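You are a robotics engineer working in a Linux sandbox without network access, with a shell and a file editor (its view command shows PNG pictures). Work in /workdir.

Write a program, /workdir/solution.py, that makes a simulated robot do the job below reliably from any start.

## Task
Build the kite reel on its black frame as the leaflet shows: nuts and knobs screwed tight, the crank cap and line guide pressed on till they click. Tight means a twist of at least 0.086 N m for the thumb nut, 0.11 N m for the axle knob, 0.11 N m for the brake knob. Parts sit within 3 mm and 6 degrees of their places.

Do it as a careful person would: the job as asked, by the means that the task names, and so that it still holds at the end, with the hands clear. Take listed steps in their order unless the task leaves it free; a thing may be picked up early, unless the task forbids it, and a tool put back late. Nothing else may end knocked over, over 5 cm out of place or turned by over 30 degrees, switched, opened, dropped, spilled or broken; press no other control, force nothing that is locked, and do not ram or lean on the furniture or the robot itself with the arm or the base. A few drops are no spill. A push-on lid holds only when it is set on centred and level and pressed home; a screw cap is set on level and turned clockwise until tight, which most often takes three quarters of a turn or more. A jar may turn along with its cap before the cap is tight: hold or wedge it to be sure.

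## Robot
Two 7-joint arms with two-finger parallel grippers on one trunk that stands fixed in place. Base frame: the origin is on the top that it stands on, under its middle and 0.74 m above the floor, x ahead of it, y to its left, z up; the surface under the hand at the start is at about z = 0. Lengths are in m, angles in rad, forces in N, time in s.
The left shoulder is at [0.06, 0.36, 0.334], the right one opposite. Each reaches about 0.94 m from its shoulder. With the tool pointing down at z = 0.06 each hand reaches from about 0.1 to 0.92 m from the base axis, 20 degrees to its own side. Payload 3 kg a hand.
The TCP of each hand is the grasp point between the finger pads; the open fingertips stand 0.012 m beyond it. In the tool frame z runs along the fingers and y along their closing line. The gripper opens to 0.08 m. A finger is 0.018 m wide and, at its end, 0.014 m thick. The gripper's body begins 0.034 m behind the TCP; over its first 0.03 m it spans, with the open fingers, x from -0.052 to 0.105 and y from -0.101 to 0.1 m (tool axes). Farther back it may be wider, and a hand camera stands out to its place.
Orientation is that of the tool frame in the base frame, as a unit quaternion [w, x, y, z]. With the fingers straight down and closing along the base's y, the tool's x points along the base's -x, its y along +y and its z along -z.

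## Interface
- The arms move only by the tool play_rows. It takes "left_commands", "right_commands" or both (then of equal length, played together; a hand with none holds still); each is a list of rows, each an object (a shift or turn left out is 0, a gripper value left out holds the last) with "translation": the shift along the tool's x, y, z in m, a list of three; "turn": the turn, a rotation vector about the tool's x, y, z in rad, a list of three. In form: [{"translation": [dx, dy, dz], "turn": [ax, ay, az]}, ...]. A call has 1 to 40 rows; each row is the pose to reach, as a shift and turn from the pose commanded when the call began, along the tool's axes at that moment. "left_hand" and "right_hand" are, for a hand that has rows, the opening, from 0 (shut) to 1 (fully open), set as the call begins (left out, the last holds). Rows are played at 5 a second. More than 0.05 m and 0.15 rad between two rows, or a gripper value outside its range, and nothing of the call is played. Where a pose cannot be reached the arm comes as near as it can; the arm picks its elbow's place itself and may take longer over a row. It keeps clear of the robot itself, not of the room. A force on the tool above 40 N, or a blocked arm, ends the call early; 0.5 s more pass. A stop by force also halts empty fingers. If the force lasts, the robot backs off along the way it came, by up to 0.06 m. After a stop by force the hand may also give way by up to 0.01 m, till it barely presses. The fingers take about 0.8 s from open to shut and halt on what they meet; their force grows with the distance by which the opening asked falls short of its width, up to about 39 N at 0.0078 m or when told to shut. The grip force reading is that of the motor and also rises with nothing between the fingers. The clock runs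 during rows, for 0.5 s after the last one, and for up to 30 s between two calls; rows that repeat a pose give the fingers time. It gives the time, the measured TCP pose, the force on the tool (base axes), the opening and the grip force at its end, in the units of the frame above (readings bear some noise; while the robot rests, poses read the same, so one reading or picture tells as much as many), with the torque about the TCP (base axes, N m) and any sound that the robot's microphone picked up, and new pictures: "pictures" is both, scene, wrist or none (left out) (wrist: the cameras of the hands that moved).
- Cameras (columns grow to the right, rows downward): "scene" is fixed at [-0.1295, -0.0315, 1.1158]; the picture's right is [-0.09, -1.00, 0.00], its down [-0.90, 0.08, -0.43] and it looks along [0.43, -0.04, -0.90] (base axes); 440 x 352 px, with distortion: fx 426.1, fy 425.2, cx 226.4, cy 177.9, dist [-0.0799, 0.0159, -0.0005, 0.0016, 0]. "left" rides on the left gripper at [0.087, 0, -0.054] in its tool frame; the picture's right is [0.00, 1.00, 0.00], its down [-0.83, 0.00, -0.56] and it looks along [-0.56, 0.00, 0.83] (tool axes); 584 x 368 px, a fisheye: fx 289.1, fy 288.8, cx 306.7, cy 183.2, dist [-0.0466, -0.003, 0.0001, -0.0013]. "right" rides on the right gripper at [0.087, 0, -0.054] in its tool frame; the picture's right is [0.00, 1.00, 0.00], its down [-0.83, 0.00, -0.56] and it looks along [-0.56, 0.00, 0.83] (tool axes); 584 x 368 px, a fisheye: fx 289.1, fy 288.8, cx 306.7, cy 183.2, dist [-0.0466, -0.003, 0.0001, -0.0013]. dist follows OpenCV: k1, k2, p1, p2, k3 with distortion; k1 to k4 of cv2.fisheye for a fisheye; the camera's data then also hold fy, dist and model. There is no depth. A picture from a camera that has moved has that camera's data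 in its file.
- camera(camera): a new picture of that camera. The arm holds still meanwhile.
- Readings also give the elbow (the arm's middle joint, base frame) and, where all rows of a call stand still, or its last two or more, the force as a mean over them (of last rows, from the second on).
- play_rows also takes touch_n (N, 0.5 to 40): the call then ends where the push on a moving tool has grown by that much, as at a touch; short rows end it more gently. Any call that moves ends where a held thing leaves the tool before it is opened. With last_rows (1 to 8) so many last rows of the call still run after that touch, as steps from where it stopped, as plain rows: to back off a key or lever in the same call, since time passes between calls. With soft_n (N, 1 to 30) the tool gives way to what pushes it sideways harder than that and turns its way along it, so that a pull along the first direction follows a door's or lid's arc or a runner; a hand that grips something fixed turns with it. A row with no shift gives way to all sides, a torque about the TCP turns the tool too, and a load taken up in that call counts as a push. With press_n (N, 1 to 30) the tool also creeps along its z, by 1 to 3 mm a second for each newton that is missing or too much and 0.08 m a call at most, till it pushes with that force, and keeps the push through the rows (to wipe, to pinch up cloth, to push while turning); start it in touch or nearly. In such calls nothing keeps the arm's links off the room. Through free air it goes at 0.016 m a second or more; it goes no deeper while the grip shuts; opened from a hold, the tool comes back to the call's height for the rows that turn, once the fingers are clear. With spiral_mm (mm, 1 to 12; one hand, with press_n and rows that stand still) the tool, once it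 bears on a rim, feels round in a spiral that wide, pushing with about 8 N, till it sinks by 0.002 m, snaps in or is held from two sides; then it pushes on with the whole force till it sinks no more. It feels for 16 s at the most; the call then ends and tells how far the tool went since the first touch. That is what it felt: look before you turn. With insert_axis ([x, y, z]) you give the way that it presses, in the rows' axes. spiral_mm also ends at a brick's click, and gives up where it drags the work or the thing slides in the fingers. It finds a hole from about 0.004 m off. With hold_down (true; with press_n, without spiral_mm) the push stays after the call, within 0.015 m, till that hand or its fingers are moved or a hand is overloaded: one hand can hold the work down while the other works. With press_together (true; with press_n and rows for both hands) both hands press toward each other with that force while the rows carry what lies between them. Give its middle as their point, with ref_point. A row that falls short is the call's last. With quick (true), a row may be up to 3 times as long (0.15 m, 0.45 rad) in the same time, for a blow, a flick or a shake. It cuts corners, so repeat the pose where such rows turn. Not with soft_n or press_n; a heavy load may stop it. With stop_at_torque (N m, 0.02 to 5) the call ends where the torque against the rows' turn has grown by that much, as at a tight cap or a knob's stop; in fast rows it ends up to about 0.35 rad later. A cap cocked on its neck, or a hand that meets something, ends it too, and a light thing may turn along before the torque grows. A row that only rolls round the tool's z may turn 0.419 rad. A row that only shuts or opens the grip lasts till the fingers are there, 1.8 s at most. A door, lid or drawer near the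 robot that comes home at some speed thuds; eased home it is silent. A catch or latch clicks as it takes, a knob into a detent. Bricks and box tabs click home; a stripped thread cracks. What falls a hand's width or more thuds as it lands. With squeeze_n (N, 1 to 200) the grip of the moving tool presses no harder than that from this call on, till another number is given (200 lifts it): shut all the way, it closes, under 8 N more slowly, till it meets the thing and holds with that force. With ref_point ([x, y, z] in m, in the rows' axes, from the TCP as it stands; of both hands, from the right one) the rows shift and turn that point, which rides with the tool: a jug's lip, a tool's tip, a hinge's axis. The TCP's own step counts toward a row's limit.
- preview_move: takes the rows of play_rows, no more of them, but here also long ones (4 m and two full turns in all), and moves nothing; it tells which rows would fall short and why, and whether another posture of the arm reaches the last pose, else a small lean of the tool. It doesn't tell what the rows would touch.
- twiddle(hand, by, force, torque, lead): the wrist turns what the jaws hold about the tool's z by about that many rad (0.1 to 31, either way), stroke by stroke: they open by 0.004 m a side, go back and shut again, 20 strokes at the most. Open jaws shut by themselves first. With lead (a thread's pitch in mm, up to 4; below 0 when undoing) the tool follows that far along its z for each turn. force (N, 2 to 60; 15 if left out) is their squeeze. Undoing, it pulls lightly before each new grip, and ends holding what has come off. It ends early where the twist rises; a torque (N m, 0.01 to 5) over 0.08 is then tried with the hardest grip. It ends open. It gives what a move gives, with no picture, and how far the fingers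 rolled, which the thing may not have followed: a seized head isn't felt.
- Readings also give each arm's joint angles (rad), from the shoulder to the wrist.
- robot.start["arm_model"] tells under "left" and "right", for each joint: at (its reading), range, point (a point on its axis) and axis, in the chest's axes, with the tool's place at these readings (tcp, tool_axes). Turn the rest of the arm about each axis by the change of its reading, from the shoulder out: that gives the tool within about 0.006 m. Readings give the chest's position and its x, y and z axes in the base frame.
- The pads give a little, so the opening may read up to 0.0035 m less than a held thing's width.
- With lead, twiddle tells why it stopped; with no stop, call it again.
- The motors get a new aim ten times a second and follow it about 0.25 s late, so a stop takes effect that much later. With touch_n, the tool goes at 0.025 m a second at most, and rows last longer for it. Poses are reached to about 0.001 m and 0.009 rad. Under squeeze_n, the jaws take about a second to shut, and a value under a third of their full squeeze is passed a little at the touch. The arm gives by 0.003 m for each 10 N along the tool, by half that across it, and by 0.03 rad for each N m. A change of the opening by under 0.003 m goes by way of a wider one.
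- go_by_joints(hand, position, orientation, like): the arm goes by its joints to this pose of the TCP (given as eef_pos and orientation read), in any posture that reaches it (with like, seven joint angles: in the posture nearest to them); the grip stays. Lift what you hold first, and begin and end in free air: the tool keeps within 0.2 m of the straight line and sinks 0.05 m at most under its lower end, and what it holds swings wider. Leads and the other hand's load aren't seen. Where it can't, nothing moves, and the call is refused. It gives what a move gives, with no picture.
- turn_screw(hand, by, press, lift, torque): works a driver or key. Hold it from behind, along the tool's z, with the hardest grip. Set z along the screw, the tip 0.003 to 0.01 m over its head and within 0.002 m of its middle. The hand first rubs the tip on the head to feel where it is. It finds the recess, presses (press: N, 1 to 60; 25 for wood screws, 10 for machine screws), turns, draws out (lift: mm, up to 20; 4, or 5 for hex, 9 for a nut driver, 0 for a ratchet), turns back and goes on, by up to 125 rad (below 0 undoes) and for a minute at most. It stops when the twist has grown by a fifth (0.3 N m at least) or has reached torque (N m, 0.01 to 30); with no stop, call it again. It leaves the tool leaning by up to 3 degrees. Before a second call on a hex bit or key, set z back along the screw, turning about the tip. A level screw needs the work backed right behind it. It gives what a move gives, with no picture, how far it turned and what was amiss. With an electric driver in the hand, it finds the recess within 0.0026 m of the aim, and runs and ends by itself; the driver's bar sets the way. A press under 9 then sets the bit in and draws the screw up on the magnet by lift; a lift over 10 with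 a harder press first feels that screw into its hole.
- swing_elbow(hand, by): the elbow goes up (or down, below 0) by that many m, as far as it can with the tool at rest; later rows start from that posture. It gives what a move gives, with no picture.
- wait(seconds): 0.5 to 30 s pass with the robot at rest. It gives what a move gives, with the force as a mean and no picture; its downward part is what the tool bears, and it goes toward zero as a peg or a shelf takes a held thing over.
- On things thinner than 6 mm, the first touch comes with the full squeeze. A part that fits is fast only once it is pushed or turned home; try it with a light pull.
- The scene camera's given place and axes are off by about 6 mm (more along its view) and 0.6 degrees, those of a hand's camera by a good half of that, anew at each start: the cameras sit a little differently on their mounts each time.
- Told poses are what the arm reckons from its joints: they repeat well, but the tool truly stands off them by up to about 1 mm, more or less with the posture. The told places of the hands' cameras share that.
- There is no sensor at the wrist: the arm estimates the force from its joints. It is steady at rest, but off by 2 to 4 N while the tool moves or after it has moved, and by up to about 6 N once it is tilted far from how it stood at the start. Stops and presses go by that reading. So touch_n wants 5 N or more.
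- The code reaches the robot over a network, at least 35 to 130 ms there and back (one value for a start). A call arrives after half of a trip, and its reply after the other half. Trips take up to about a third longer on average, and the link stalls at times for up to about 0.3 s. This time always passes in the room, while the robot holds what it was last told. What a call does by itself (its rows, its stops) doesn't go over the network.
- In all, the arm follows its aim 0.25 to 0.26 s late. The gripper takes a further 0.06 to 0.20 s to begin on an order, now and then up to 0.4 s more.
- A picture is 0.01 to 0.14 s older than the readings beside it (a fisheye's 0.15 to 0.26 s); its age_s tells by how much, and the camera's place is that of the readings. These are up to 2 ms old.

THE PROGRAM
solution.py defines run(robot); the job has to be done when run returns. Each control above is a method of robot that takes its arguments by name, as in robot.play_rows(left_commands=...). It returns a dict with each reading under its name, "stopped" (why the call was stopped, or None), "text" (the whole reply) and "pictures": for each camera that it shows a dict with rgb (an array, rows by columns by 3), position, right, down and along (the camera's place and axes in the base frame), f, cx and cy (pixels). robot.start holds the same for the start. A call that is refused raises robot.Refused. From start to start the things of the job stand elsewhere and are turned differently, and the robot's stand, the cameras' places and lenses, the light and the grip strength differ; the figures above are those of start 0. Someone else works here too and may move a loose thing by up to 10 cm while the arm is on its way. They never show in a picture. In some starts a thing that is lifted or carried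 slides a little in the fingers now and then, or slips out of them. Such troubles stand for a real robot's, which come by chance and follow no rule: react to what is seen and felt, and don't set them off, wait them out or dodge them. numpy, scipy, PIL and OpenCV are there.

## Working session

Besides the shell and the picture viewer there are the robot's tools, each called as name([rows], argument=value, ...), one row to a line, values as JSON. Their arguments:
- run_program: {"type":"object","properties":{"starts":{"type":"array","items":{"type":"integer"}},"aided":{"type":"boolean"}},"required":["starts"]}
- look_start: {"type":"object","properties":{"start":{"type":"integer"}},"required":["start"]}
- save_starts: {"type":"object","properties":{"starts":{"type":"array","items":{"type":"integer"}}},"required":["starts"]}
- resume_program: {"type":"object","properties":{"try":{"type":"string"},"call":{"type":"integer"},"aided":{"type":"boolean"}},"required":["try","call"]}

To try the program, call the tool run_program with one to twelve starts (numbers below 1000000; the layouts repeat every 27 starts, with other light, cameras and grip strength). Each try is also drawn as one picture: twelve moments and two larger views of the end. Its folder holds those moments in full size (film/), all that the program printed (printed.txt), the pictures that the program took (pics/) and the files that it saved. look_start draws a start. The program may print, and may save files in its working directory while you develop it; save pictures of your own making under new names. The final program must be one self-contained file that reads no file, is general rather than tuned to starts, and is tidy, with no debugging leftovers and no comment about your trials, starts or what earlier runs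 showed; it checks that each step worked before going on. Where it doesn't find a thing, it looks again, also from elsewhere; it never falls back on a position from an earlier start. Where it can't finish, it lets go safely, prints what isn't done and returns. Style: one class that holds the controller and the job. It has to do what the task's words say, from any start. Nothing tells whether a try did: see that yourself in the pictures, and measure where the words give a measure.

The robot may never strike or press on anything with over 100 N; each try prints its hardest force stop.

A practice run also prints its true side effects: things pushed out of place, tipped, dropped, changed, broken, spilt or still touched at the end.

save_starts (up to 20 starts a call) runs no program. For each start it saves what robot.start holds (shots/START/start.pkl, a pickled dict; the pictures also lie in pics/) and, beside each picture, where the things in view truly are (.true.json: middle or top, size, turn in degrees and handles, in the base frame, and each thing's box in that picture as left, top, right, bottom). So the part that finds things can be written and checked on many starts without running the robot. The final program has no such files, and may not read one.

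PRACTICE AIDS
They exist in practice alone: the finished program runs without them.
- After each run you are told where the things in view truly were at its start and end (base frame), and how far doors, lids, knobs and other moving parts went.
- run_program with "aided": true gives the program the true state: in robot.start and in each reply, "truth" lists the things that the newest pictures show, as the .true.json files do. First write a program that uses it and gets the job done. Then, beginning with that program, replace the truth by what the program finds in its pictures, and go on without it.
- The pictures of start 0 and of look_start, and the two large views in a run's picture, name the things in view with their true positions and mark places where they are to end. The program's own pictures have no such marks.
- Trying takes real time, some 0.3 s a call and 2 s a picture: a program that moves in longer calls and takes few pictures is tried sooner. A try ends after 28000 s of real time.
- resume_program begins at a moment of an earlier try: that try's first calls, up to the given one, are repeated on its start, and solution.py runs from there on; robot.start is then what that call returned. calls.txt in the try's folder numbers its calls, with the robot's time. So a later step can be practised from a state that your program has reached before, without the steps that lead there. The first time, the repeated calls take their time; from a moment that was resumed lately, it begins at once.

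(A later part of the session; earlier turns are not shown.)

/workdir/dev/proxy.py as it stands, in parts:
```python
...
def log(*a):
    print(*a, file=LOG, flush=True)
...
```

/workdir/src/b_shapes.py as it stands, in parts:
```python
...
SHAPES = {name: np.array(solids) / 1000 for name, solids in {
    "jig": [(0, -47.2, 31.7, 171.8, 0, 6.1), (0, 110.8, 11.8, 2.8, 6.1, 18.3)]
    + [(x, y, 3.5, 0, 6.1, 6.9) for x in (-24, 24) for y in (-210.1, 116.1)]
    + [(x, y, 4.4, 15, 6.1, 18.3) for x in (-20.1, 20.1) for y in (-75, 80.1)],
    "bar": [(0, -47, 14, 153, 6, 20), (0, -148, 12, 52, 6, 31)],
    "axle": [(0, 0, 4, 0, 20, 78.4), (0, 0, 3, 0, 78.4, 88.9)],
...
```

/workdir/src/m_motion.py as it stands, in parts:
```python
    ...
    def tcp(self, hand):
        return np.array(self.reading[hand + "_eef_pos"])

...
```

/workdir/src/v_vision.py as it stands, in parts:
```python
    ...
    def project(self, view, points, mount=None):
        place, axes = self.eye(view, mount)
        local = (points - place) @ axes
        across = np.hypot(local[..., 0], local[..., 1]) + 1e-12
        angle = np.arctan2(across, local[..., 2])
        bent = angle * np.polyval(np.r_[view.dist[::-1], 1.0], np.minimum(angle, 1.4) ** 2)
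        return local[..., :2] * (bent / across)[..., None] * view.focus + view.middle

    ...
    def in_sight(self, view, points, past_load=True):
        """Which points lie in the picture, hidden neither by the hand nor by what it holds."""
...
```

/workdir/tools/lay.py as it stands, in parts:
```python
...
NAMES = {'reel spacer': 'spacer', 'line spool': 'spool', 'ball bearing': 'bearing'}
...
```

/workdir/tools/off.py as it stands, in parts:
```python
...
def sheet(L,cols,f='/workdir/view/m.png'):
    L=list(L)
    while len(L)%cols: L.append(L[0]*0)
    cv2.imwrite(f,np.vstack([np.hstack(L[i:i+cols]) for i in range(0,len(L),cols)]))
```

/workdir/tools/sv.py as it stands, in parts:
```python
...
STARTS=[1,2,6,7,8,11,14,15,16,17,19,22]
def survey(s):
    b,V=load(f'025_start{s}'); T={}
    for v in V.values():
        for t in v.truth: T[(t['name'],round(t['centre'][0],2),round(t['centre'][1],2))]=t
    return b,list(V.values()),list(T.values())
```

```bash
cd /workdir; cat dev/proxy.py dev/survey.py dev/exp1.py; cat tools/sv.py tools/off.py tools/lay.py tools/build.py
```

```text
import pickle, sys, os
np.set_printoptions(precision=2, suppress=True, linewidth=170)
LOG = open('log.txt', 'w')
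def log(*a):
    print(*a, file=LOG, flush=True)
class Proxy:
    def __init__(s, robot, first=0):
        s._r = robot; s.start = robot.start; s.Refused = robot.Refused; s.n = first; s.f = open('replies.pkl', 'wb'); s.truth = {}
        pickle.dump((first, 'start', {}, robot.start), s.f)
    def __getattr__(s, name):
        def go(**k):
            try:
                r = getattr(s._r, name)(**k)
            except s.Refused as e:
                log('   REFUSED', name, str(e)[:300]); pickle.dump((s.n, name, k, 'refused'), s.f); raise
            s.n += 1
            pickle.dump((s.n, name, k, r), s.f); s.f.flush()
            h = k.get('hand') or k.get('camera') or ('left' if 'left_commands' in k else 'right')
            extra = [l for l in r['text'].splitlines() if not l.startswith(('left_', 'right_', 'chest', 'time', 'truth', 'Picture', 'picture', 'stops so far', 'head pan')) and 'joints allow' not in l]
            if name != 'wait' and name != 'camera' and (r.get('stopped') or name == 'twiddle' or extra or 'press_n' in k or 'touch_n' in k):
                log(f'   #{s.n}', name, {a: b for a, b in k.items() if 'commands' not in a and a not in ('position', 'like', 'orientation')}, np.array(r[h + '_eef_pos']) * 1000, 'F', r[h + '_ft_force'], 'T', r[h + '_ft_torque'], 'w', r[h + '_grip_width'], ' | '.join(extra).replace("; the commanded pose now lies on the row's line, as far along as the tool got", '').replace('the force on the tool changed by as much as was asked', 'TOUCH')[:420])
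            return r
        return go
def run(robot):
    b = ReelBuilder(Proxy(robot)); b.fixtures.append(SimpleNamespace(kind='unseen', pose=np.zeros(6), state='fixed'))
    for h in SIDE: b.rise(h, SURVEY_HEIGHT)
    for h in sorted(SIDE, key=lambda h: -SIDE[h] * b.tcp(h)[1]): b.park(h)
    for h, s in SIDE.items():
        for x, y, yaw in SURVEY:
            if b.travel(h, np.array([x, y * s, SURVEY_HEIGHT]), tool_axes(yaw)):
                b.call('wait', seconds=.5); b.robot.camera(camera=h)
            else: log('cannot', h, x, y, yaw)
    b.park('right'); b.robot.camera(camera='scene')
RESUME = '/workdir/runs/017_start0/state6.pkl'
STOP = 13
import time
GRIPS = {"spacer": (.022, .002), "studded flange": (.034, .013), "bearing": (.022, .003), "spool": (.013, .015), "crank flange": (.034, .006),
         "thumb nut": (.019, .006), "axle knob": (.030, .007), "crank grip": (.020, .018), "crank cap": (.016, .003), "brake knob": (.026, .007), "line guide": (.022, .024)}
NAMES = {'reel spacer': 'spacer', 'line spool': 'spool', 'ball bearing': 'bearing'}
FRAME = np.vstack([SHAPES[k] for k in ('jig', 'axle', 'brake post', 'socket')])
def height(kind): return SHAPES[kind][:, 5].max()
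class Dev(ReelBuilder):
    def look(self, hand, tag=''):
        self.call('wait', seconds=0.5)
        r = self.robot.camera(camera=hand); self.truth = r.get('truth', [])
        self.tags[self.robot.n] = tag
        for t in self.truth:
            k = NAMES.get(t['name'], t['name']); c = np.array(t['centre']) * [1, 1, 0]; P = [p for p in self.parts if p.kind == k and p.state == 'loose']
            if P and t['foot_top_z'][0] < .002 and not any(self.held.values()):
                p = min(P, key=lambda p: np.linalg.norm(p.pose[:3] - c))
                if np.linalg.norm(p.pose[:3] - c) > .008: log('MOVED', k); p.pose = make_pose(c, np.radians(t['yaw']) + (np.pi / 2 if k == 'line guide' else 0)); self.moved = True
        return self.make_view(hand, r['pictures'][hand])
    def thing(self, kind, pose, state='loose'): return SimpleNamespace(kind=kind, pose=pose, state=state)
    def setup(self):
        T = pickle.load(open('/workdir/dev/truth0.pkl', 'rb'))
        for t in T:
            k = NAMES.get(t['name'], t['name']); c = np.array(t['centre']) * [1, 1, 0]
            if k == 'reel frame':
                self.A = c + [0, .047, 0]
                self.fixtures += [self.thing(n, make_pose(self.A), 'fixed') for n in ('jig', 'bar', 'axle', 'brake post', 'socket')] + [self.thing('stand', make_pose(self.A + [-.1, .106, 0]), 'fixed')]
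            elif k == 'leaflet': self.fixtures.append(self.thing(k, make_pose(c - [.097, 0, 0], np.radians(t['yaw'] + 90)), 'fixed'))
            else:
                p = self.thing(k, make_pose(c, np.radians(t['yaw']) + (np.pi / 2 if k == 'line guide' else 0))); self.parts.append(p)
        for h in SIDE: self.rise(h, .33)
        for h in sorted(SIDE, key=lambda h: -SIDE[h] * self.tcp(h)[1]): self.park(h)
        for h, s in SIDE.items():
            views = []
            for d, yaw, l in [((0, 0, .19), 0, 0), ((0.02, 0, .125), 0, 0), ((0, 0, .125), -s * np.pi / 2, 0), ((0, 0, .15), np.pi, 0), ((0, 0, .125), s * np.pi / 2, 0), ((0.01, 0, .14), 0, -.4)]:
                assert self.travel(h, self.A + d, tool_axes(yaw, l)); views.append(self.look(h, 'cal'))
            pose = make_pose(self.A); M = []; cover = [SHAPES['bar']]
            for v in views:
                p, _ = self.best_pose(v, FRAME, pose_grid(pose, .014, .001), cover)
                p, w = self.fit([v], FRAME, p, [.01, .01, .004, .02, .01, .01], cover, 4.)
                M.append(self.match(v, FRAME, p, 1.5, cover))
            sp = [.02, .02, .0005, .05, .002, .002]; ms = [.005] * 3 + [.01] * 3; prior = pose.copy()
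            for sc in (8, 3, 1): pose, self.mount[h], w = self.solve(M, pose, prior, sp, sc, ms)
            for k in range(3):
                M = [self.match(v, FRAME, pose, 1.5, cover) for v in views]
                pose, self.mount[h], w = self.solve(M, pose, prior, sp, .6, ms)
            self.frame[h] = pose; log(h, (pose - prior) * 1000, self.mount[h] * 1000, w)
    def pick(self, part):
        k = part.kind; h = 'left' if part.pose[1] > self.A[1] + .05 and k != 'spool' else 'right'; h = getattr(self, 'force', h); w, tips = GRIPS[k]; S = SHAPES[k]; H = height(k)
        rnd = k not in ('studded flange', 'crank flange', 'line guide')
        self.park(OTHER[h]); self.set_opening(h, .08)
        views = []
        for yaw in (SIDE[h] * -np.pi / 2, 0):
            if self.travel(h, part.pose[:3] + UP * (H + .06) + np.array([.05, -.04, .03]) * (k == 'spool'), tool_axes(yaw + np.pi * (k == 'spool'))): views.append(self.look(h, k))
        if self.__dict__.pop('moved', 0): return self.pick(part)
        pose = part.pose
        if 'flange' in k:
            G = np.tile(pose, (181, 1)); G[:, 3] += np.radians(np.arange(-90, 91) * 2)
            sc = [self.best_pose(views[-1], S[2:], g[None], [S[:2]])[1] for g in G]; pose = G[np.argmax(sc)]; log('yaw vs truth', np.degrees(pose[3] - part.pose[3]))
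        pose, worth = self.fit(views, S, pose, [.003, .003, .0005, 0 if rnd else .1, 0, 0], reach=4.); log(k, h, 'fit', (pose - part.pose) * 1000, round(worth, 2)); part.pose = pose
        op = w + .014; pts = self.obstacles(part); room = cKDTree(self.obstacles()); best = None
        yaws = np.arange(-12, 12) * np.pi / 12 if rnd else pose[3] + {'studded flange': np.arange(6) * np.pi / 3, 'crank flange': np.arange(2) * np.pi, 'line guide': np.array([.5, 1.5]) * np.pi}[k]
        for lean, yaw in product((0, -.2, -.35, .3), yaws):
            if best and lean and not best[4]: break
            R = tool_axes(yaw, lean); side = R[:, 1] * .0515 * (k == 'spool'); p = pose[:3] * [1, 1, 0] + UP * (tips + FINGERTIP) + side
            if lean: p = pose[:3] * [1, 1, 0] + UP * (.001 + .009 * abs(np.sin(lean))) - R[:, 2] * FINGERTIP; side = (p - pose[:3]) * [1, 1, 0]
            gap = self.hand_gap(p, R, op, pts); f = self.posture(h, p, R, room)
            if f and gap > .003:
                sc = min(gap, .012) * 100 - f[1] - .1 * abs(wrap(yaw))
                if best is None or sc > best[0]: best = sc, p, R, side, lean
        _, p, R, side, lean = best; log('  grasp lean', lean)
        self.set_opening(h, op)
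        assert self.travel(h, np.r_[p[:2], H + .03], R); views.append(self.look(h, k))
        if self.__dict__.pop('moved', 0): return self.pick(part)
        pose, worth = self.fit(views[-1:], S, pose, [.002, .002, .0003, 0 if rnd else .1, 0, 0]); p = np.r_[pose[:2] + side[:2], p[2]]
        self.settle(h, np.r_[p[:2], H + .03], R)
        self.shift(h, UP * (p[2] - self.tcp(h)[2]), step=.02, touch_n=10)
        views.append(self.look(h, k))
        pose, worth = self.fit(views[-2:], S, pose, [.002, .002, .001, 0 if rnd else .1, 0, 0]); log('  at grasp', (pose[:3] - self.tcp(h)) @ self.tool(h) * 1000, round(worth, 2), 'tcp z', self.tcp(h)[2])
        self.set_opening(h, 0); log('  width', self.width(h), self.reading[h + '_finger_force'], self.reading[h + '_ft_force'])
        T = views[-1].tool
        self.held[h] = SimpleNamespace(part=part, offset=(pose[:3] - self.tcp(h)) @ T, axes=T.T @ pose_axes(pose)); part.state = 'held'
        self.shift(h, UP * .02, step=.005); self.shift(h, UP * (TRAVEL_HEIGHT - self.tcp(h)[2]), step=.02)
        if self.width(h) < w / 2:
            log('  LOST'); self.held[h] = None; part.state = 'loose'; self.shift(h, np.zeros(3)); return self.pick(part)
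        self.inhand(h)
        if lean:
            spot = np.array([.42, -.32, 0]); assert self.travel(h, spot + UP * .01 - R @ self.held[h].offset, R); self.down(h, -.003, 6)
            self.set_opening(h, op); part.pose = make_pose(spot); part.state = 'loose'; self.held[h] = None; self.rise(h, .1); return self.pick(part)
        return h
    def heldpose(self, h, v):
        H = self.held[h]; R = v.tool @ H.axes; e = Rotation.from_matrix(R).as_euler('XYZ')
        return np.r_[v.tcp + v.tool @ H.offset, e[2], e[0], e[1]]
    def inhand(self, h):
        v = self.look(h, 'held'); H = self.held[h]; k = H.part.kind; p0 = self.heldpose(h, v)
        p, w = self.fit([v], SHAPES[k], p0, [.0005, .001, .0002, .02 if k in ('studded flange', 'crank flange') else 0, .001, .001], past_load=False)
        H.offset = (p[:3] - v.tcp) @ v.tool; H.axes = v.tool.T @ pose_axes(p); log('  in hand', H.offset * 1000, (p - p0) * 1000, round(w, 2), 'F', self.reading[h + '_ft_force'])
        return v
    def over(self, h, xy, z, yaw, roll_room=.15):
        R = tool_axes(yaw); H = self.held[h]
        assert self.travel(h, np.r_[xy[:2], z + .01] - R @ H.offset, R, roll_room)
        self.inhand(h)
        p = np.r_[xy[:2], z] - R @ H.offset
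        self.move(h, p, R); self.settle(h, p, R); log('  settled', (self.tcp(h) - p) * 1000)
    def save(self, i): pickle.dump((i, self.robot.n, {a: v for a, v in self.__dict__.items() if a not in ('robot', 'reading')}), open(f'state{i}.pkl', 'wb')); log('saved', i, self.robot.n)
    def aimat(self, h, xy, z, yaw, S, roll_room=.15, tyaw=0.):
        R = tool_axes(yaw); H = self.held[h]; p = np.r_[xy[:2], z + .014] - R @ H.offset
        assert self.travel(h, p + heading(yaw) * .05 + UP * .025, R, roll_room); v1 = self.inhand(h)
        self.move(h, p + UP * .025, R); self.move(h, p, R); v2 = self.inhand(h)
        pose = make_pose(np.r_[xy[:2], 0], tyaw); pose, sc = self.best_pose(v1, S, pose_grid(pose, .006, .0005))
        for vs in ([v1], [v2], [v1, v2]):
            q, w = self.fit(vs, S, pose, [.003, .003, .001 if len(vs) > 1 else 0, 0, 0, 0]); log('  target', (q[:3] - np.r_[xy[:2], 0]) @ R * 1000, round(w, 2))
        xy = q[:3] * [1, 1, 0]; p = np.r_[xy[:2], z] - R @ H.offset
        self.move(h, p, R); self.settle(h, p, R); log('  settled', (self.tcp(h) - p) * 1000)
        return xy
    def foot(self, h): return (self.tcp(h) + self.tool(h) @ self.held[h].offset)[2]
    def down(self, h, z, n=8):
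        self.shift(h, UP * (z - self.foot(h)), step=.003, touch_n=n, rest=2); log('  down to', z, 'foot', round(self.foot(h) * 1000, 1))
    def sink(self, h, z):
        for a in range(3):
            self.down(h, z - .002, 6)
            if self.foot(h) < z + .002: return
            self.shift(h, np.zeros(3), rest=1, press_n=10, spiral_mm=2 + a); log('  spiral foot', round(self.foot(h) * 1000, 1))
            if self.foot(h) < z + .002: return
    def release(self, h, pose):
        H = self.held[h]; self.set_opening(h, GRIPS[H.part.kind][0] + .008); H.part.state = 'fitted'; H.part.pose = pose; self.held[h] = None
        self.shift(h, UP * .04); self.set_opening(h, .08); self.after(h, H.part.kind)
    def after(self, h, k):
        self.look(h, 'after ' + k); self.rise(h, TRAVEL_HEIGHT); self.look(h, 'after ' + k)
        for t in self.truth:
            if NAMES.get(t['name'], t['name']) in (k, 'reel frame') and np.hypot(*(np.array(t['centre']) - self.A)[:2]) < .12 and t['centre'][2] > .02: log('  TRUTH', t['name'], t['centre'], t['foot_top_z'], t['yaw'], t['tilt'])
    def reelyaw(self, h):
        P = [p for p in self.parts if p.state == 'fitted' and 'flange' in p.kind]; P.sort(key=lambda p: p.pose[2]); top = P[-1]
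        assert self.travel(h, self.frame[h][:3] + UP * .16, tool_axes(0)); v = self.look(h, 'reel')
        S = moved(SHAPES['studded flange'][3:], z=.03); cover = [moved(SHAPES[p.kind], z=p.pose[2]) for p in self.parts if p.state == 'fitted' and p.kind in ('crank flange', 'studded flange')]
        if top.kind == 'crank flange': S = np.vstack([S, moved(SHAPES['crank flange'][3:4], z=.06)])
        p = make_pose(self.frame[h][:3] * [1, 1, 0], self.yaw); p, _ = self.best_pose(v, S, pose_grid(p, 0, 1, .2, .01), cover)
        p, w = self.fit([v], S, p, [.0005, .0005, .0005, .05, 0, 0], cover); log('  reel yaw', np.degrees([self.yaw, p[3]]), (p[:3] - self.frame[h][:3]) * 1000, round(w, 2)); self.yaw = p[3]
    def captest(self):
        h = 'right'; F = [p for p in self.parts if p.kind == 'crank flange'][0]; xy = F.pose[:3] + CRANK_RADIUS * heading(F.pose[3] - np.pi / 2)
        for k in ('crank grip', 'crank cap'):
            part = [p for p in self.parts if p.kind == k][0]; self.force = h; self.pick(part)
            xy = self.aimat(h, xy, .05, 0., np.array([[0, 0, .0034, 0, .004 if k == 'crank grip' else .038, .046]]))
            if k == 'crank grip': self.sink(h, .004); self.release(h, make_pose(xy + UP * .004))
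            else:
                for n in (6, 10, 14, 18, 24, 30):
                    self.down(h, .034, n)
                    if 'click' in self.reading['text']: break
                    self.shift(h, UP * .001)
                self.release(h, make_pose(xy + UP * .038))
            log([t for t in self.truth if t['name'] == k])
    def step(self, k, i):
        part = [p for p in self.parts if p.kind == k and p.state == 'loose'][0]
        h = 'left' if part.pose[1] > self.A[1] + .05 and k != 'spool' else 'right'
        if k in ('crank flange', 'thumb nut') or i == 11.5: self.reelyaw(h)
        h = self.pick(part); A = self.frame[h][:3] * [1, 1, 0]; H = self.held[h]
        room = cKDTree(self.obstacles())
        def choose(xy, z, yaws):
            c = [(f[1] + .1 * abs(wrap(y)), y) for y in yaws if (f := self.posture(h, np.r_[xy[:2], z] - tool_axes(y) @ H.offset, tool_axes(y), room))]
            return min(c)[1]
        rel = np.arctan2(*(tool_axes(0) @ H.axes)[[1, 0], 0])
        if k == 'spacer': self.over(h, A, .093, 0); self.sink(h, .044); self.release(h, make_pose(A + UP * .02))
        if k == 'studded flange':
            self.yaw = np.pi; self.over(h, A, .093, choose(A, .1, np.pi - rel + np.arange(3) * 2 * np.pi / 3)); self.sink(h, .031); self.release(h, make_pose(A + UP * .03, self.yaw))
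        if k == 'bearing':
            z = .043 if i < 4 else .069; self.over(h, A, .093, 0); self.sink(h, z + .003); self.release(h, make_pose(A + UP * z))
        if k == 'spool': self.over(h, A, .093, 0); self.sink(h, .034); self.release(h, make_pose(A + UP * .034))
        if k == 'crank flange':
            self.over(h, A, .093, self.yaw - rel); self.sink(h, .06); self.release(h, make_pose(A + UP * .06, self.yaw))
        if k in ('thumb nut', 'axle knob', 'brake knob'):
            a = self.yaw + STUD_ANGLES[(i - 6) % 3]
            xy, top, seat, yaws, lead = {'thumb nut': (A + STUD_RADIUS * heading(a), .074, .064, [a + np.pi / 4, a + np.pi * 5 / 4], .8), 'axle knob': (A, .09, .078, [0, .7], 1.), 'brake knob': (A + [0, -.0862, 0], .078, .066, [0, .7], 1.)}[k]
            yaw = choose(xy, .1, yaws); S = {'thumb nut': np.array([[0, 0, .0025, 0, .064, .0732]]), 'axle knob': moved(SHAPES['axle'][1:]), 'brake knob': moved(SHAPES['brake post'], y=.0862)}[k]
            xy = self.aimat(h, xy, top + .004, yaw, S, 1.5)
            self.down(h, seat, 6); self.look(h, 'on thread'); self.save(i + .5)
            if self.foot(h) > top - .0025: self.shift(h, np.zeros(3), rest=1, press_n=8, spiral_mm=2); log('  spiral foot', round(self.foot(h) * 1000, 1)); self.shift(h, UP * .002)
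            p = self.tcp(h) + UP * .0003; self.move(h, p, tool_axes(yaw)); t0 = time.time(); w = GRIPS[k][0]
            def rep(n):
                self.look(h, 'twiddled'); log('  n', n, round(time.time() - t0), self.reading['time'], self.reading[h + '_ft_force'], [(t['centre'], t['foot_top_z'], t['yaw']) for t in self.truth if t['name'] in (k, 'crank flange') and t['centre'][2] > .04])
            def roll(by, wait, **kw):
                rows = [{'turn': [0, 0, by * s]} for s in [0] * wait + [.25, .5, .75, 1]]
                self.call('play_rows', **{h + '_commands': rows}, **kw)
            for n in range(23):
                roll(1.5, 5, squeeze_n=10, **{h + '_hand': 0.}); roll(-1.5, 4, **{h + '_hand': (w + .008) / .08})
            rep(n); p = p - UP * .004
            def tz(): return self.reading[h + '_ft_torque'][2]
            for n in range(12):
                self.move(h, p, tool_axes(yaw)); self.shift(h, np.zeros(3), rest=4, squeeze_n=200, **{h + '_hand': 0.}); t = tz()
                r = self.call('play_rows', **{h + '_commands': [{'turn': [0, 0, .1 * j]} for j in range(1, 16)]}, stop_at_torque=.22); self.took_aim(h)
                log('   slow', n, t, tz(), 'rolled', round(wrap(yaw - np.arctan2(-self.tool(h)[1, 0], -self.tool(h)[0, 0])), 2))
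                if r['stopped']: break
                self.set_opening(h, w + .008)
            log('   rest', [self.call('wait', seconds=.5)[h + '_ft_torque'][2] for _ in range(5)]); rep(n)
            for m in range(1):
                self.set_opening(h, w + .008); t = tz(); self.move(h, p, tool_axes(yaw)); self.shift(h, np.zeros(3), rest=4, **{h + '_hand': 0.}); L = []; C = False
                for j in range(8):
                    r = self.call('play_rows', **{h + '_commands': [{'turn': [0, 0, .04]}]}); L.append(tz()); C |= 'crack' in r['text']
                    if j % 8 == 7: rep(round(wrap(yaw - np.arctan2(-self.tool(h)[1, 0], -self.tool(h)[0, 0])), 2))
                self.took_aim(h); log('   curve', t, L)
                if C: break
            self.release(h, make_pose(xy + UP * seat))
        if k in ('crank grip', 'crank cap'):
            xy = A + CRANK_RADIUS * heading(self.yaw); xy = self.aimat(h, xy, .11, choose(xy, .1, [self.yaw, self.yaw + np.pi]), np.array([[0, 0, .0034, 0, .064 if k == 'crank grip' else .098, .106]]))
            if k == 'crank grip': self.sink(h, .064); self.release(h, make_pose(xy + UP * .064))
            else:
                for n in (6, 12, 20, 30): 
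                    self.down(h, .094, n)
                    if 'click' in self.reading['text']: break
                self.release(h, make_pose(xy + UP * .098))
        if k == 'line guide':
            xy = A + [0, .0922, 0]; xy = self.aimat(h, xy, .037, -np.pi / 2, moved(SHAPES['socket'], y=-.0922))
            for n in (6, 10, 14, 18, 24, 30):
                self.down(h, .014, n)
                if 'click' in self.reading['text']: break
                self.shift(h, UP * .001)
            self.release(h, make_pose(xy + UP * .02))
ORDER = ['spacer', 'studded flange', 'bearing', 'spool', 'crank flange', 'bearing', 'thumb nut', 'thumb nut', 'thumb nut', 'axle knob', 'crank grip', 'crank cap', 'brake knob', 'line guide']
def run(robot):
    b = Dev(Proxy(robot)); b.tags = {}
    v = pickle.load(open('/workdir/dev/truths.pkl', 'rb')).get(tuple(robot.start['pictures']['scene']['position']), (54,))[0]
    b.setup(); b.yaw = 0
    if v == 27: b.parts.sort(key=lambda p: abs(p.pose[1] + .5))
    if v == 54:
        for k, xy in (('crank grip', (.40, .0)), ):
            pass
    try:
        for i in {0: (13,), 27: (9,), 54: (0.5,)}[v]:
            if i == .5: b.captest(); continue
            k = ORDER[i]; log('== step', i, k, 'call', b.robot.n, 't', b.reading['time'], time.ctime())
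            try: b.step(k, i)
            except (TypeError, AssertionError, ValueError) as e: log('FAILED', repr(e))
        for h in SIDE: b.park(h)
    finally:
        pickle.dump(b.tags, open('tags.pkl', 'wb'))
from lay import *
STARTS=[1,2,6,7,8,11,14,15,16,17,19,22]
def survey(s):
    b,V=load(f'025_start{s}'); T={}
    for v in V.values():
        for t in v.truth: T[(t['name'],round(t['centre'][0],2),round(t['centre'][1],2))]=t
    return b,list(V.values()),list(T.values())
# offline: rebuild views from a run's replies with the current sources
import sys,pickle,cv2,numpy as np
sys.path.insert(0,'/workdir/tools')
import build
from pic import replies
np.set_printoptions(precision=2,suppress=True,linewidth=170)
exec(compile(build.text(),'sol','exec'))
def load(run,want=None):
    b=None; V={}
    for n,name,a,r in replies(run):
        if r=='refused': continue
        if name=='start':
            st=r if 'arm_model' in r else dict(r,arm_model=pickle.load(open('/workdir/shots/0/start.pkl','rb'))['arm_model'])
            b=ReelBuilder(SimpleNamespace(start=st))
        if 'left_eef_pos' in r: b.reading=r
        if name=='camera' and a['camera']!='scene' and (want is None or want(n)):
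            V[n]=b.make_view(a['camera'],r['pictures'][a['camera']]); V[n].truth=r.get('truth'); V[n].n=n
    return b,V
def draw(b,v,solids,pose,cover=(),k=3,size=None,past_load=True,dots=True):
    P,T=b.outline(v,solids,pose,cover,past_load); uv=b.project(v,pose[:3]+P@pose_axes(pose).T)
    im=cv2.resize(np.clip(v.image,0,255).astype(np.uint8)[:,:,::-1],None,fx=k,fy=k,interpolation=cv2.INTER_CUBIC)
    q=((uv+.5)*k-.5).round().astype(int)
    if dots:
        for x,y in q: im[y:y+1+(k>3),x:x+1+(k>3)]=(0,255,0)
    if size:
        c=(q.min(0)+q.max(0))/2 if len(q) else np.array([292,184])*k
        im=cv2.getRectSubPix(im,size,tuple(map(float,np.round(c))))
    return im[::-1,::-1].copy()
def sheet(L,cols,f='/workdir/view/m.png'):
    L=list(L)
    while len(L)%cols: L.append(L[0]*0)
    cv2.imwrite(f,np.vstack([np.hstack(L[i:i+cols]) for i in range(0,len(L),cols)]))
# offline world from the true layouts
from off import *
TR={s:T for s,T in pickle.load(open('/workdir/dev/truths.pkl','rb')).values()}
NAMES = {'reel spacer': 'spacer', 'line spool': 'spool', 'ball bearing': 'bearing'}
def world(start,cls=None):
    st=pickle.load(open(f'/workdir/shots/{start}/start.pkl','rb')); st={k:v for k,v in st.items() if k!='pictures'}
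    b=(cls or ReelBuilder)(SimpleNamespace(start=st,Refused=KeyError)); th=lambda k,p,s='loose':SimpleNamespace(kind=k,pose=p,state=s)
    for t in TR[start]:
        k = NAMES.get(t['name'], t['name']); c = np.array(t['centre']) * [1, 1, 0]
        if k == 'reel frame':
            b.A = c + [0, .047, 0]
            b.fixtures += [th(n, make_pose(b.A), 'fixed') for n in ('jig', 'bar', 'axle', 'brake post', 'socket')] + [th('stand', make_pose(b.A + [-.1, .106, 0]), 'fixed')]
        elif k == 'leaflet': b.fixtures.append(th(k, make_pose(c - [.097, 0, 0], np.radians(t['yaw'] + 90)), 'fixed'))
        elif k in SHAPES: b.parts.append(th(k, make_pose(c, np.radians(t['yaw']) + (np.pi / 2 if k == 'line guide' else -np.pi/2))))
    return b
import sys
S=lambda n:open('/workdir/src/'+n+'.py').read()
ORDER=['a_head','b_shapes','c_robot','c_job','d_geom','e_kin','k_class','m_motion','v_vision','w_find','x_skills','z_job']
def text(): 
    import os
    return ''.join(S(n) for n in ORDER if os.path.exists('/workdir/src/'+n+'.py'))
if __name__=='__main__':
    t=text()
    for n in sys.argv[1:]: t+='\n\n'+open('/workdir/dev/'+n+'.py').read()
    compile(t,'s','exec'); open('/workdir/solution.py','w').write(t); print(len(t.splitlines()),'lines')
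```

```bash
cd /workdir/tools; cat > _a.py <<'E'
from sv import *
b,V,T=survey(19)
for t in T: print(t['name'],t['centre'],t['yaw'],t.get('size'))
sheet([np.clip(v.image,0,255).astype(np.uint8)[::-1,::-1,::-1] for v in V],3)
print([ (v.hand,v.tcp.round(2)) for v in V])
E
python3 _a.py; cat colstat.py | head -40
```

```text
reel spacer [0.389, -0.086, 0.005] -163.0 [0.022, 0.022, 0.01]
studded flange [0.349, 0.22, 0.022] -106.0 [0.14, 0.14, 0.044]
line spool [0.382, 0.503, 0.013] -49.0 [0.116, 0.114, 0.026]
crank flange [0.354, -0.316, 0.023] -3.0 [0.14, 0.14, 0.046]
ball bearing [0.435, 0.068, 0.004] 32.0 [0.022, 0.022, 0.007]
ball bearing [0.404, -0.187, 0.004] 14.0 [0.022, 0.022, 0.007]
crank grip [0.364, 0.35, 0.017] 85.0 [0.02, 0.02, 0.034]
thumb nut [0.274, -0.028, 0.009] -38.0 [0.019, 0.019, 0.017]
thumb nut [0.433, -0.109, 0.009] 104.0 [0.019, 0.019, 0.017]
axle knob [0.196, -0.077, 0.01] 173.0 [0.03, 0.03, 0.02]
brake knob [0.505, -0.391, 0.011] -78.0 [0.04, 0.04, 0.022]
crank cap [0.096, 0.025, 0.006] 87.0 [0.016, 0.016, 0.012]
line guide [0.183, -0.168, 0.02] -143.0 [0.012, 0.022, 0.04]
thumb nut [0.191, -0.52, 0.009] 110.0 [0.019, 0.019, 0.017]
reel frame [0.335, -0.057, 0.048] -90.0 [0.306, 0.028, 0.084]
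leaflet [0.575, 0.005, 0.133] -92.0 [0.42, 0.193, 0.265]
small hub [0.26, 0.91, 0.02] -80.0 [0.07, 0.07, 0.04]
[('left', array([0.36, 0.58, 0.33])), ('left', array([0.33, 0.08, 0.33])), ('left', array([0.36, 0.1 , 0.33])), ('left', array([0.46, 0.36, 0.33])), ('left', array([0.33, 0.64, 0.33])), ('right', array([ 0.36, -0.58,  0.33])), ('right', array([ 0.33, -0.08,  0.33])), ('right', array([ 0.36, -0.1 ,  0.33])), ('right', array([ 0.46, -0.36,  0.33])), ('right', array([ 0.33, -0.64,  0.33]))]
import sys; sys.path.insert(0,'tools')
from cam import *; from truth import truth
import glob,collections
np.set_printoptions(precision=2,suppress=True,linewidth=170)
V=[]
for i in range(40):
    s=pickle.load(open(f'shots/{i}/start.pkl','rb'))
    for h in('left','right'): V.append((Cam(s['pictures'][h]),json.load(open(f'shots/{i}/pics/000_{h}.true.json'))['things']))
for f in glob.glob('runs/008*/*.pkl'): c=load(f); V.append((c,c.truth))
D=collections.defaultdict(list); W=[]
g=np.stack(np.meshgrid(np.arange(584),np.arange(368)),-1)[::4,::4]
for c,T in V:
    L=np.log(c.rgb+6.); F=np.stack([L[...,0]-L[...,1],L[...,2]-L[...,1],L[...,1]],-1)
    f=F[::4,::4].reshape(-1,3); m=(f[:,0]>.1)&(f[:,0]<.6)&(f[:,1]<-.2)&(f[:,2]>3.8)
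    w=np.median(f[m],0); W.append(w); 
    k=(np.abs(f-w)<[.15,.25,.7]).all(1); D['wood'].append((f[k]-w)[::50])
    for t in T:
        n=t['name']; p=np.array(t['centre']); sz=t['size']
        if n in('leaflet','reel frame') or np.linalg.norm(p-c.pos)>.5: continue
        a=np.linspace(0,6.28,12)
        r={'line spool':.051,'studded flange':.06,'crank flange':.03,'reel spacer':.007,'ball bearing':.008,'line guide':.002}.get(n,sz[0]*.2); z={'line spool':.026,'studded flange':.004,'crank flange':.004,'reel spacer':.01,'ball bearing':.007,'line guide':.035}.get(n,p[2])
        uv=c.proj(np.c_[p[0]+r*np.cos(a),p[1]+r*np.sin(a),a*0+z]).round().astype(int)
        if (uv<5).any() or (uv[:,1]>255).any() or (np.abs(uv[:,0]-306)>260).any(): continue
        D[n].append(np.median(F[uv[:,1],uv[:,0]],0)[None]-w)
print('wood abs',np.percentile(W,[0,5,50,95,100],axis=0).T)
for n,l in D.items():
    l=np.vstack(l); print(n,len(l),*np.percentile(l,[2,15,50,85,98],axis=0).T)
```

View /workdir/view/m.png

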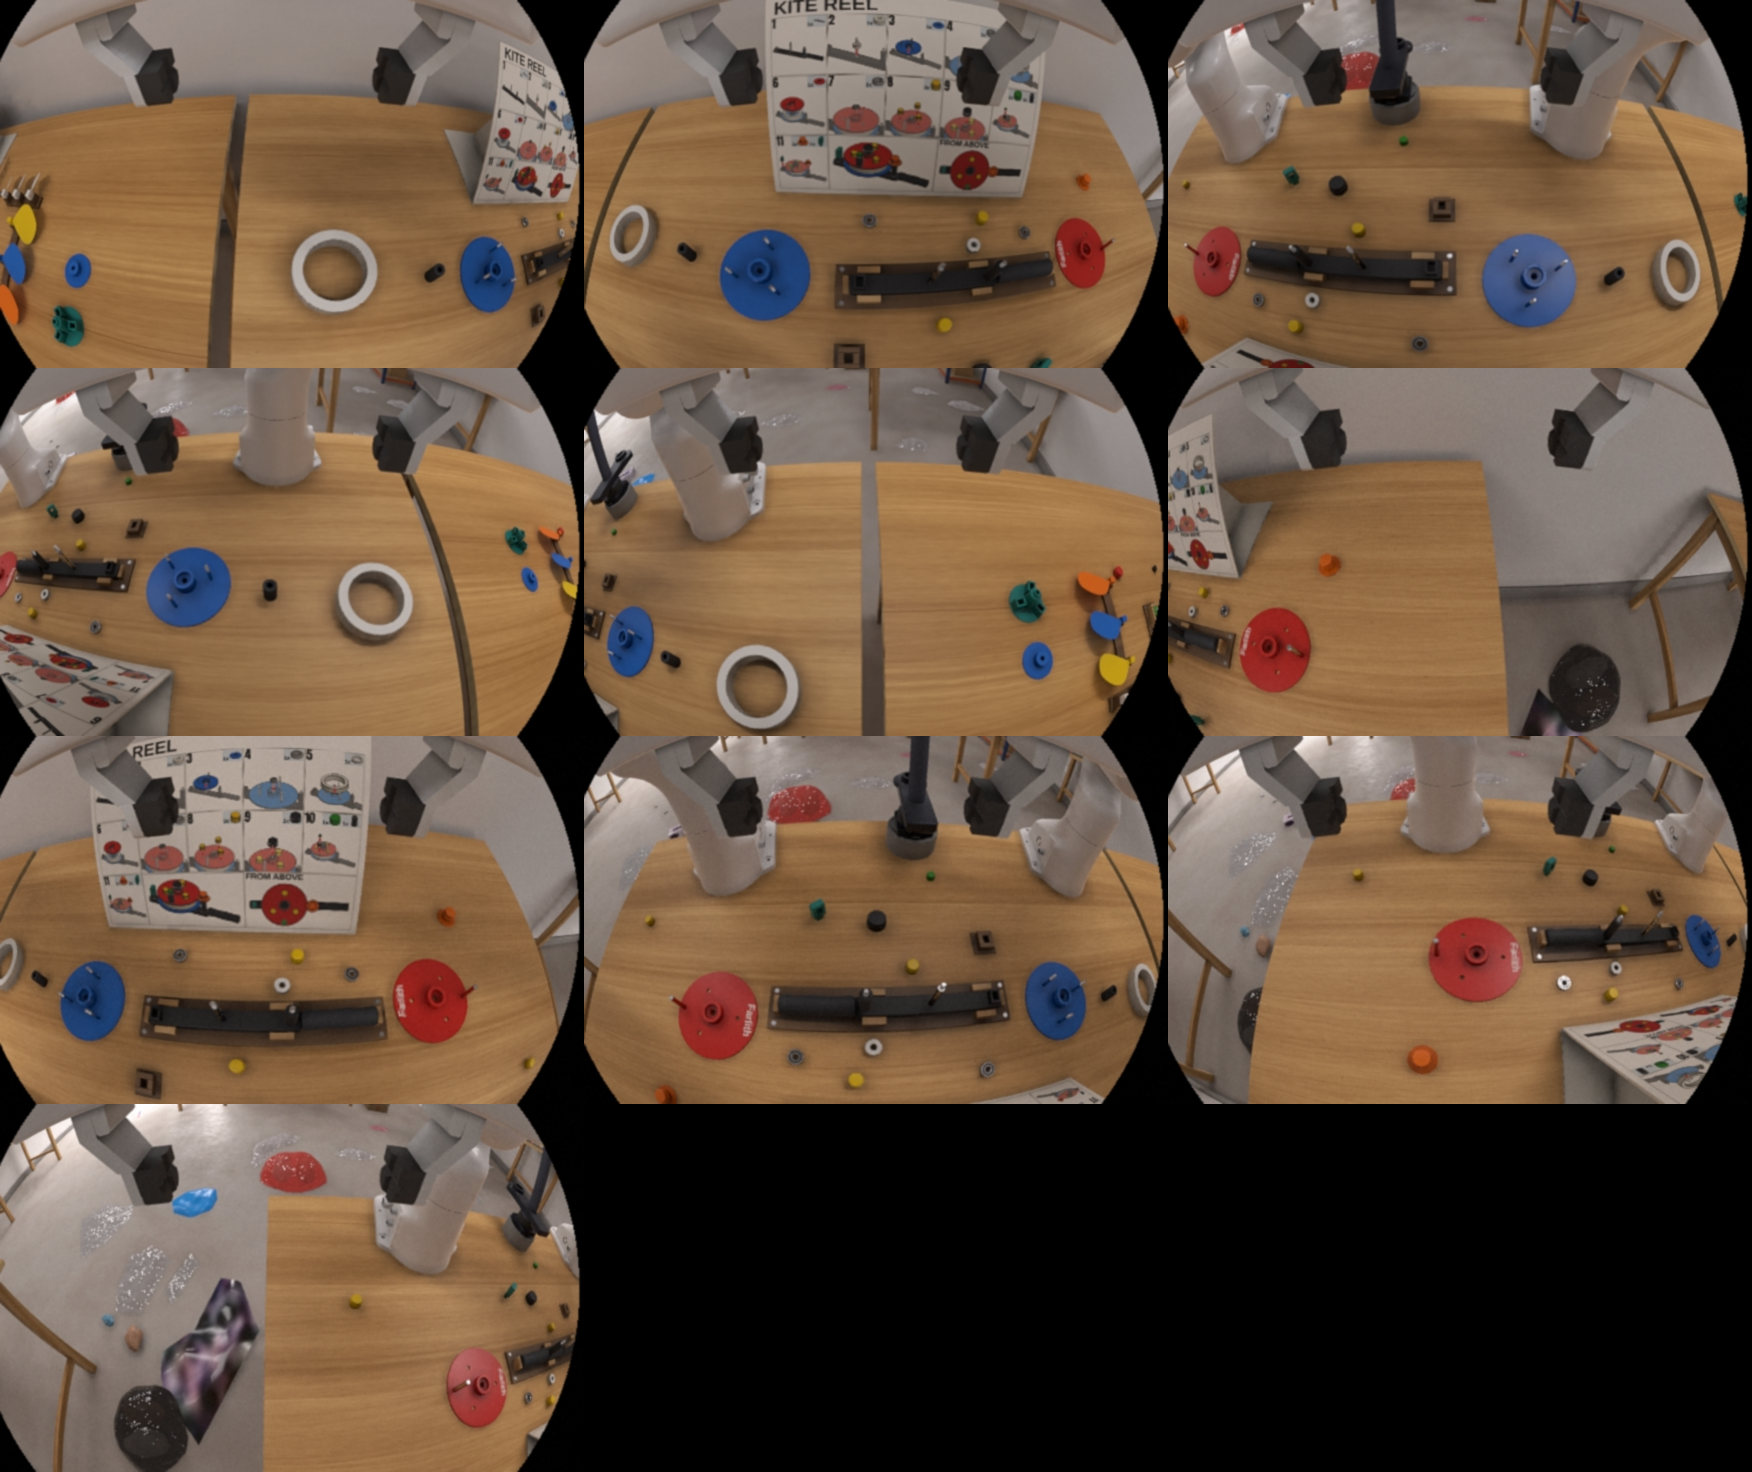

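```bash
cd /workdir/tools; cat > _a.py <<'E'
from sv import *
import collections,glob
def feat(v):
    L=np.log(v.image+6); F=np.dstack([L[...,0]-L[...,1],L[...,2]-L[...,1],L[...,1]])
    f=F[::4,::4].reshape(-1,3); m=(f[:,0]>.1)&(f[:,0]<.6)&(f[:,1]<-.2)&(f[:,2]>3.8)
    w=np.median(f[m],0); return F-w,w,m.mean()
D=collections.defaultdict(list)
px=np.stack(np.meshgrid(np.arange(584),np.arange(368)),-1)
for s in STARTS:
    b,V,T=survey(s); W=[]
    A=[np.array(t['centre'])*[1,1,0]+[0,.047,0] for t in T if t['name']=='reel frame'][0]
    for v in V:
        F,w,sh=feat(v); W.append(w)
        def samp(n,P):
            P=np.array(P); 
            if np.linalg.norm(P.mean(0)-v.place)>.5 or not b.in_sight(v,P).all(): return
            uv=b.project(v,P).round().astype(int); D[n].append(np.median(F[uv[:,1],uv[:,0]],0))
        a=np.linspace(0,6.28,12)
        for t in T:
            n=t['name']; p=np.array(t['centre']); sz=t['size']
            if n in('leaflet','reel frame') or NAMES.get(n,n) not in SHAPES: continue
            r={'line spool':.051,'studded flange':.06,'crank flange':.03,'reel spacer':.007,'ball bearing':.007,'line guide':.002}.get(n,sz[0]*.2); z={'line spool':.026,'studded flange':.004,'crank flange':.004,'reel spacer':.01,'ball bearing':.007,'line guide':.025}.get(n,p[2])
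            samp(n,np.c_[p[0]+r*np.cos(a),p[1]+r*np.sin(a),a*0+z])
        samp('stand',np.c_[A[0]-.1+.014*np.cos(a),A[1]+.106+.014*np.sin(a),a*0+.01])
        samp('bar',np.c_[A[0]+0*a,A[1]+np.linspace(-.18,.06,12),a*0+.02])
        samp('jig',np.c_[A[0]+.027*np.sign(np.cos(a*6)),A[1]+np.linspace(-.18,.06,12),a*0+.006])
    W=np.array(W); print(s,W[:5].mean(0),W[:5].std(0),W[5:].mean(0),W[5:].std(0))
for n,l in D.items():
    l=np.vstack(l); print(n,len(l),*np.percentile(l,[2,15,50,85,98],axis=0).T)
E
python3 _a.py
```

```text
1 [ 0.35 -0.5   4.73] [0.01 0.01 0.05] [ 0.3  -0.45  4.8 ] [0.   0.01 0.06]
2 [ 0.29 -0.45  4.84] [0.01 0.02 0.05] [ 0.3  -0.45  4.88] [0.01 0.01 0.05]
6 [ 0.24 -0.4   4.73] [0.01 0.01 0.04] [ 0.28 -0.41  4.76] [0.01 0.01 0.07]
7 [ 0.29 -0.47  4.93] [0.01 0.02 0.06] [ 0.32 -0.49  4.8 ] [0.01 0.01 0.08]
8 [ 0.32 -0.49  4.96] [0.01 0.01 0.07] [ 0.28 -0.46  4.94] [0.01 0.01 0.04]
11 [ 0.26 -0.42  4.77] [0.01 0.01 0.04] [ 0.21 -0.41  4.8 ] [0.01 0.01 0.11]
14 [ 0.3  -0.48  4.9 ] [0.01 0.01 0.05] [ 0.28 -0.43  4.84] [0.01 0.01 0.07]
15 [ 0.28 -0.48  4.97] [0.01 0.01 0.03] [ 0.25 -0.47  4.96] [0.01 0.01 0.09]
16 [ 0.32 -0.45  4.64] [0.01 0.01 0.04] [ 0.32 -0.46  4.7 ] [0.   0.01 0.05]
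17 [ 0.34 -0.5   4.83] [0.   0.01 0.03] [ 0.31 -0.48  4.88] [0.01 0.01 0.05]
19 [ 0.28 -0.42  4.72] [0.01 0.01 0.06] [ 0.3  -0.42  4.71] [0.01 0.01 0.06]
22 [ 0.27 -0.43  4.72] [0.01 0.01 0.08] [ 0.28 -0.44  4.79] [0.01 0.02 0.08]
line spool 36 [-0.25 -0.25 -0.23 -0.22 -0.21] [0.37 0.37 0.38 0.41 0.42] [0.27 0.36 0.39 0.43 0.46]
studded flange 45 [-1.02 -0.93 -0.83 -0.68 -0.53] [0.8  0.88 0.95 0.98 1.  ] [-0.45 -0.41 -0.34 -0.25 -0.09]
thumb nut 105 [-0.08 -0.07 -0.05 -0.01  0.03] [-1.31 -1.1  -0.92 -0.72 -0.52] [-0.43 -0.18  0.14  0.23  0.33]
line guide 35 [-1.16 -1.1  -0.98 -0.87 -0.66] [0.22 0.29 0.32 0.34 0.36] [-0.82 -0.57 -0.2  -0.09 -0.05]
bar 53 [-0.26 -0.25 -0.24 -0.22 -0.21] [0.4  0.41 0.42 0.44 0.44] [-1.11 -1.05 -0.97 -0.92 -0.84]
jig 52 [-0.06 -0.05 -0.03 -0.    0.01] [0.08 0.12 0.16 0.2  0.23] [-0.82 -0.74 -0.64 -0.55 -0.49]
ball bearing 66 [-0.22 -0.2  -0.18 -0.11 -0.07] [0.2  0.25 0.34 0.37 0.39] [-0.57 -0.51 -0.36 -0.17  0.11]
crank grip 25 [-0.26 -0.21 -0.16 -0.13 -0.1 ] [0.24 0.31 0.37 0.42 0.45] [-1.62 -1.47 -1.35 -1.06 -0.99]
crank cap 21 [-0.88 -0.86 -0.77 -0.62 -0.38] [-0.52 -0.43 -0.36 -0.31 -0.28] [-0.61 -0.37 -0.15 -0.08 -0.02]
stand 32 [-0.04 -0.03 -0.01  0.02  0.05] [0.06 0.1  0.15 0.18 0.21] [-1.14 -0.9  -0.58 -0.48 -0.4 ]
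crank flange 32 [0.58 0.72 0.87 1.02 1.05] [0.28 0.3  0.32 0.35 0.37] [-1.12 -1.07 -0.91 -0.72 -0.6 ]
brake knob 37 [0.38 0.42 0.44 0.5  0.56] [-0.81 -0.6  -0.47 -0.3  -0.23] [-0.83 -0.62 -0.39 -0.28 -0.22]
reel spacer 28 [-0.24 -0.23 -0.21 -0.17 -0.14] [0.26 0.31 0.36 0.37 0.38] [-0.18  0.02  0.21  0.3   0.41]
axle knob 28 [-0.25 -0.24 -0.22 -0.21 -0.15] [0.32 0.39 0.41 0.43 0.44] [-1.35 -1.02 -0.93 -0.84 -0.75]
```

```bash
cd /workdir/tools; cat > _a.py <<'E'
from sv import *
from scipy import ndimage
import time
PAL={'wood':(0,0),'grey':(-.22,.38),'red':(.8,.31),'yellow':(-.04,-.8),'orange':(.44,-.43),'teal':(-.9,.3),'blue':(-.75,.9),'green':(-.7,-.38)}
COL=np.array([(60,100,140),(200,200,200),(0,0,255),(0,255,255),(0,140,255),(160,160,0),(255,0,0),(0,200,0),(20,40,70),(0,0,0)],np.uint8)
def feat(v):
    L=np.log(np.maximum(v.image,0)+6); F=np.dstack([L[...,0]-L[...,1],L[...,2]-L[...,1],L[...,1]])
    m=(np.abs(F-[.3,-.47,4.8])<[.2,.25,1.]).all(-1)
    F=F-np.median(F[m],0)
    lab=((F[...,None,:2]-np.array(list(PAL.values()),np.float32))**2).sum(-1).argmin(-1)
    lab[(lab==0)&(F[...,1]>.08)&(F[...,2]<-.4)]=8
    lab[(lab==1)&(F[...,2]<-.7)]=9
    return F,lab
g=np.stack(np.meshgrid(np.arange(-.1,.9,.004),np.arange(-1,1,.004),0,indexing='ij'),-1)[:,:,0]
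L=[];M=[]
for s in (19,15,8,11):
    b,V,T=survey(s); t0=time.time(); votes=np.zeros(g.shape[:2]+(10,))
    for i,v in enumerate(V):
        F,lab=feat(v)
        if s==19 and i in(1,2,7,8): L.append(cv2.resize(COL[lab][::-1,::-1],None,fx=1.5,fy=1.5,interpolation=0))
        seen=b.in_sight(v,g); uv=b.project(v,g[seen]).round().astype(int)
        votes[seen,lab[uv[:,1],uv[:,0]]]+=np.linalg.norm(g[seen]-v.place,axis=1)**-4
    print(time.time()-t0)
    im=COL[votes.argmax(-1)]; im[votes.sum(-1)==0]=(255,0,255); M.append(cv2.resize(im[::-1,::-1],(876,438),interpolation=0))
cv2.imwrite('/workdir/view/m.png',np.vstack([np.hstack(L[:2]),np.hstack(L[2:]),np.hstack(M[:2]),np.hstack(M[2:])]))
E
python3 _a.py
```

```text
3.5368688106536865
3.793398380279541
3.474778890609741
3.124220132827759
```

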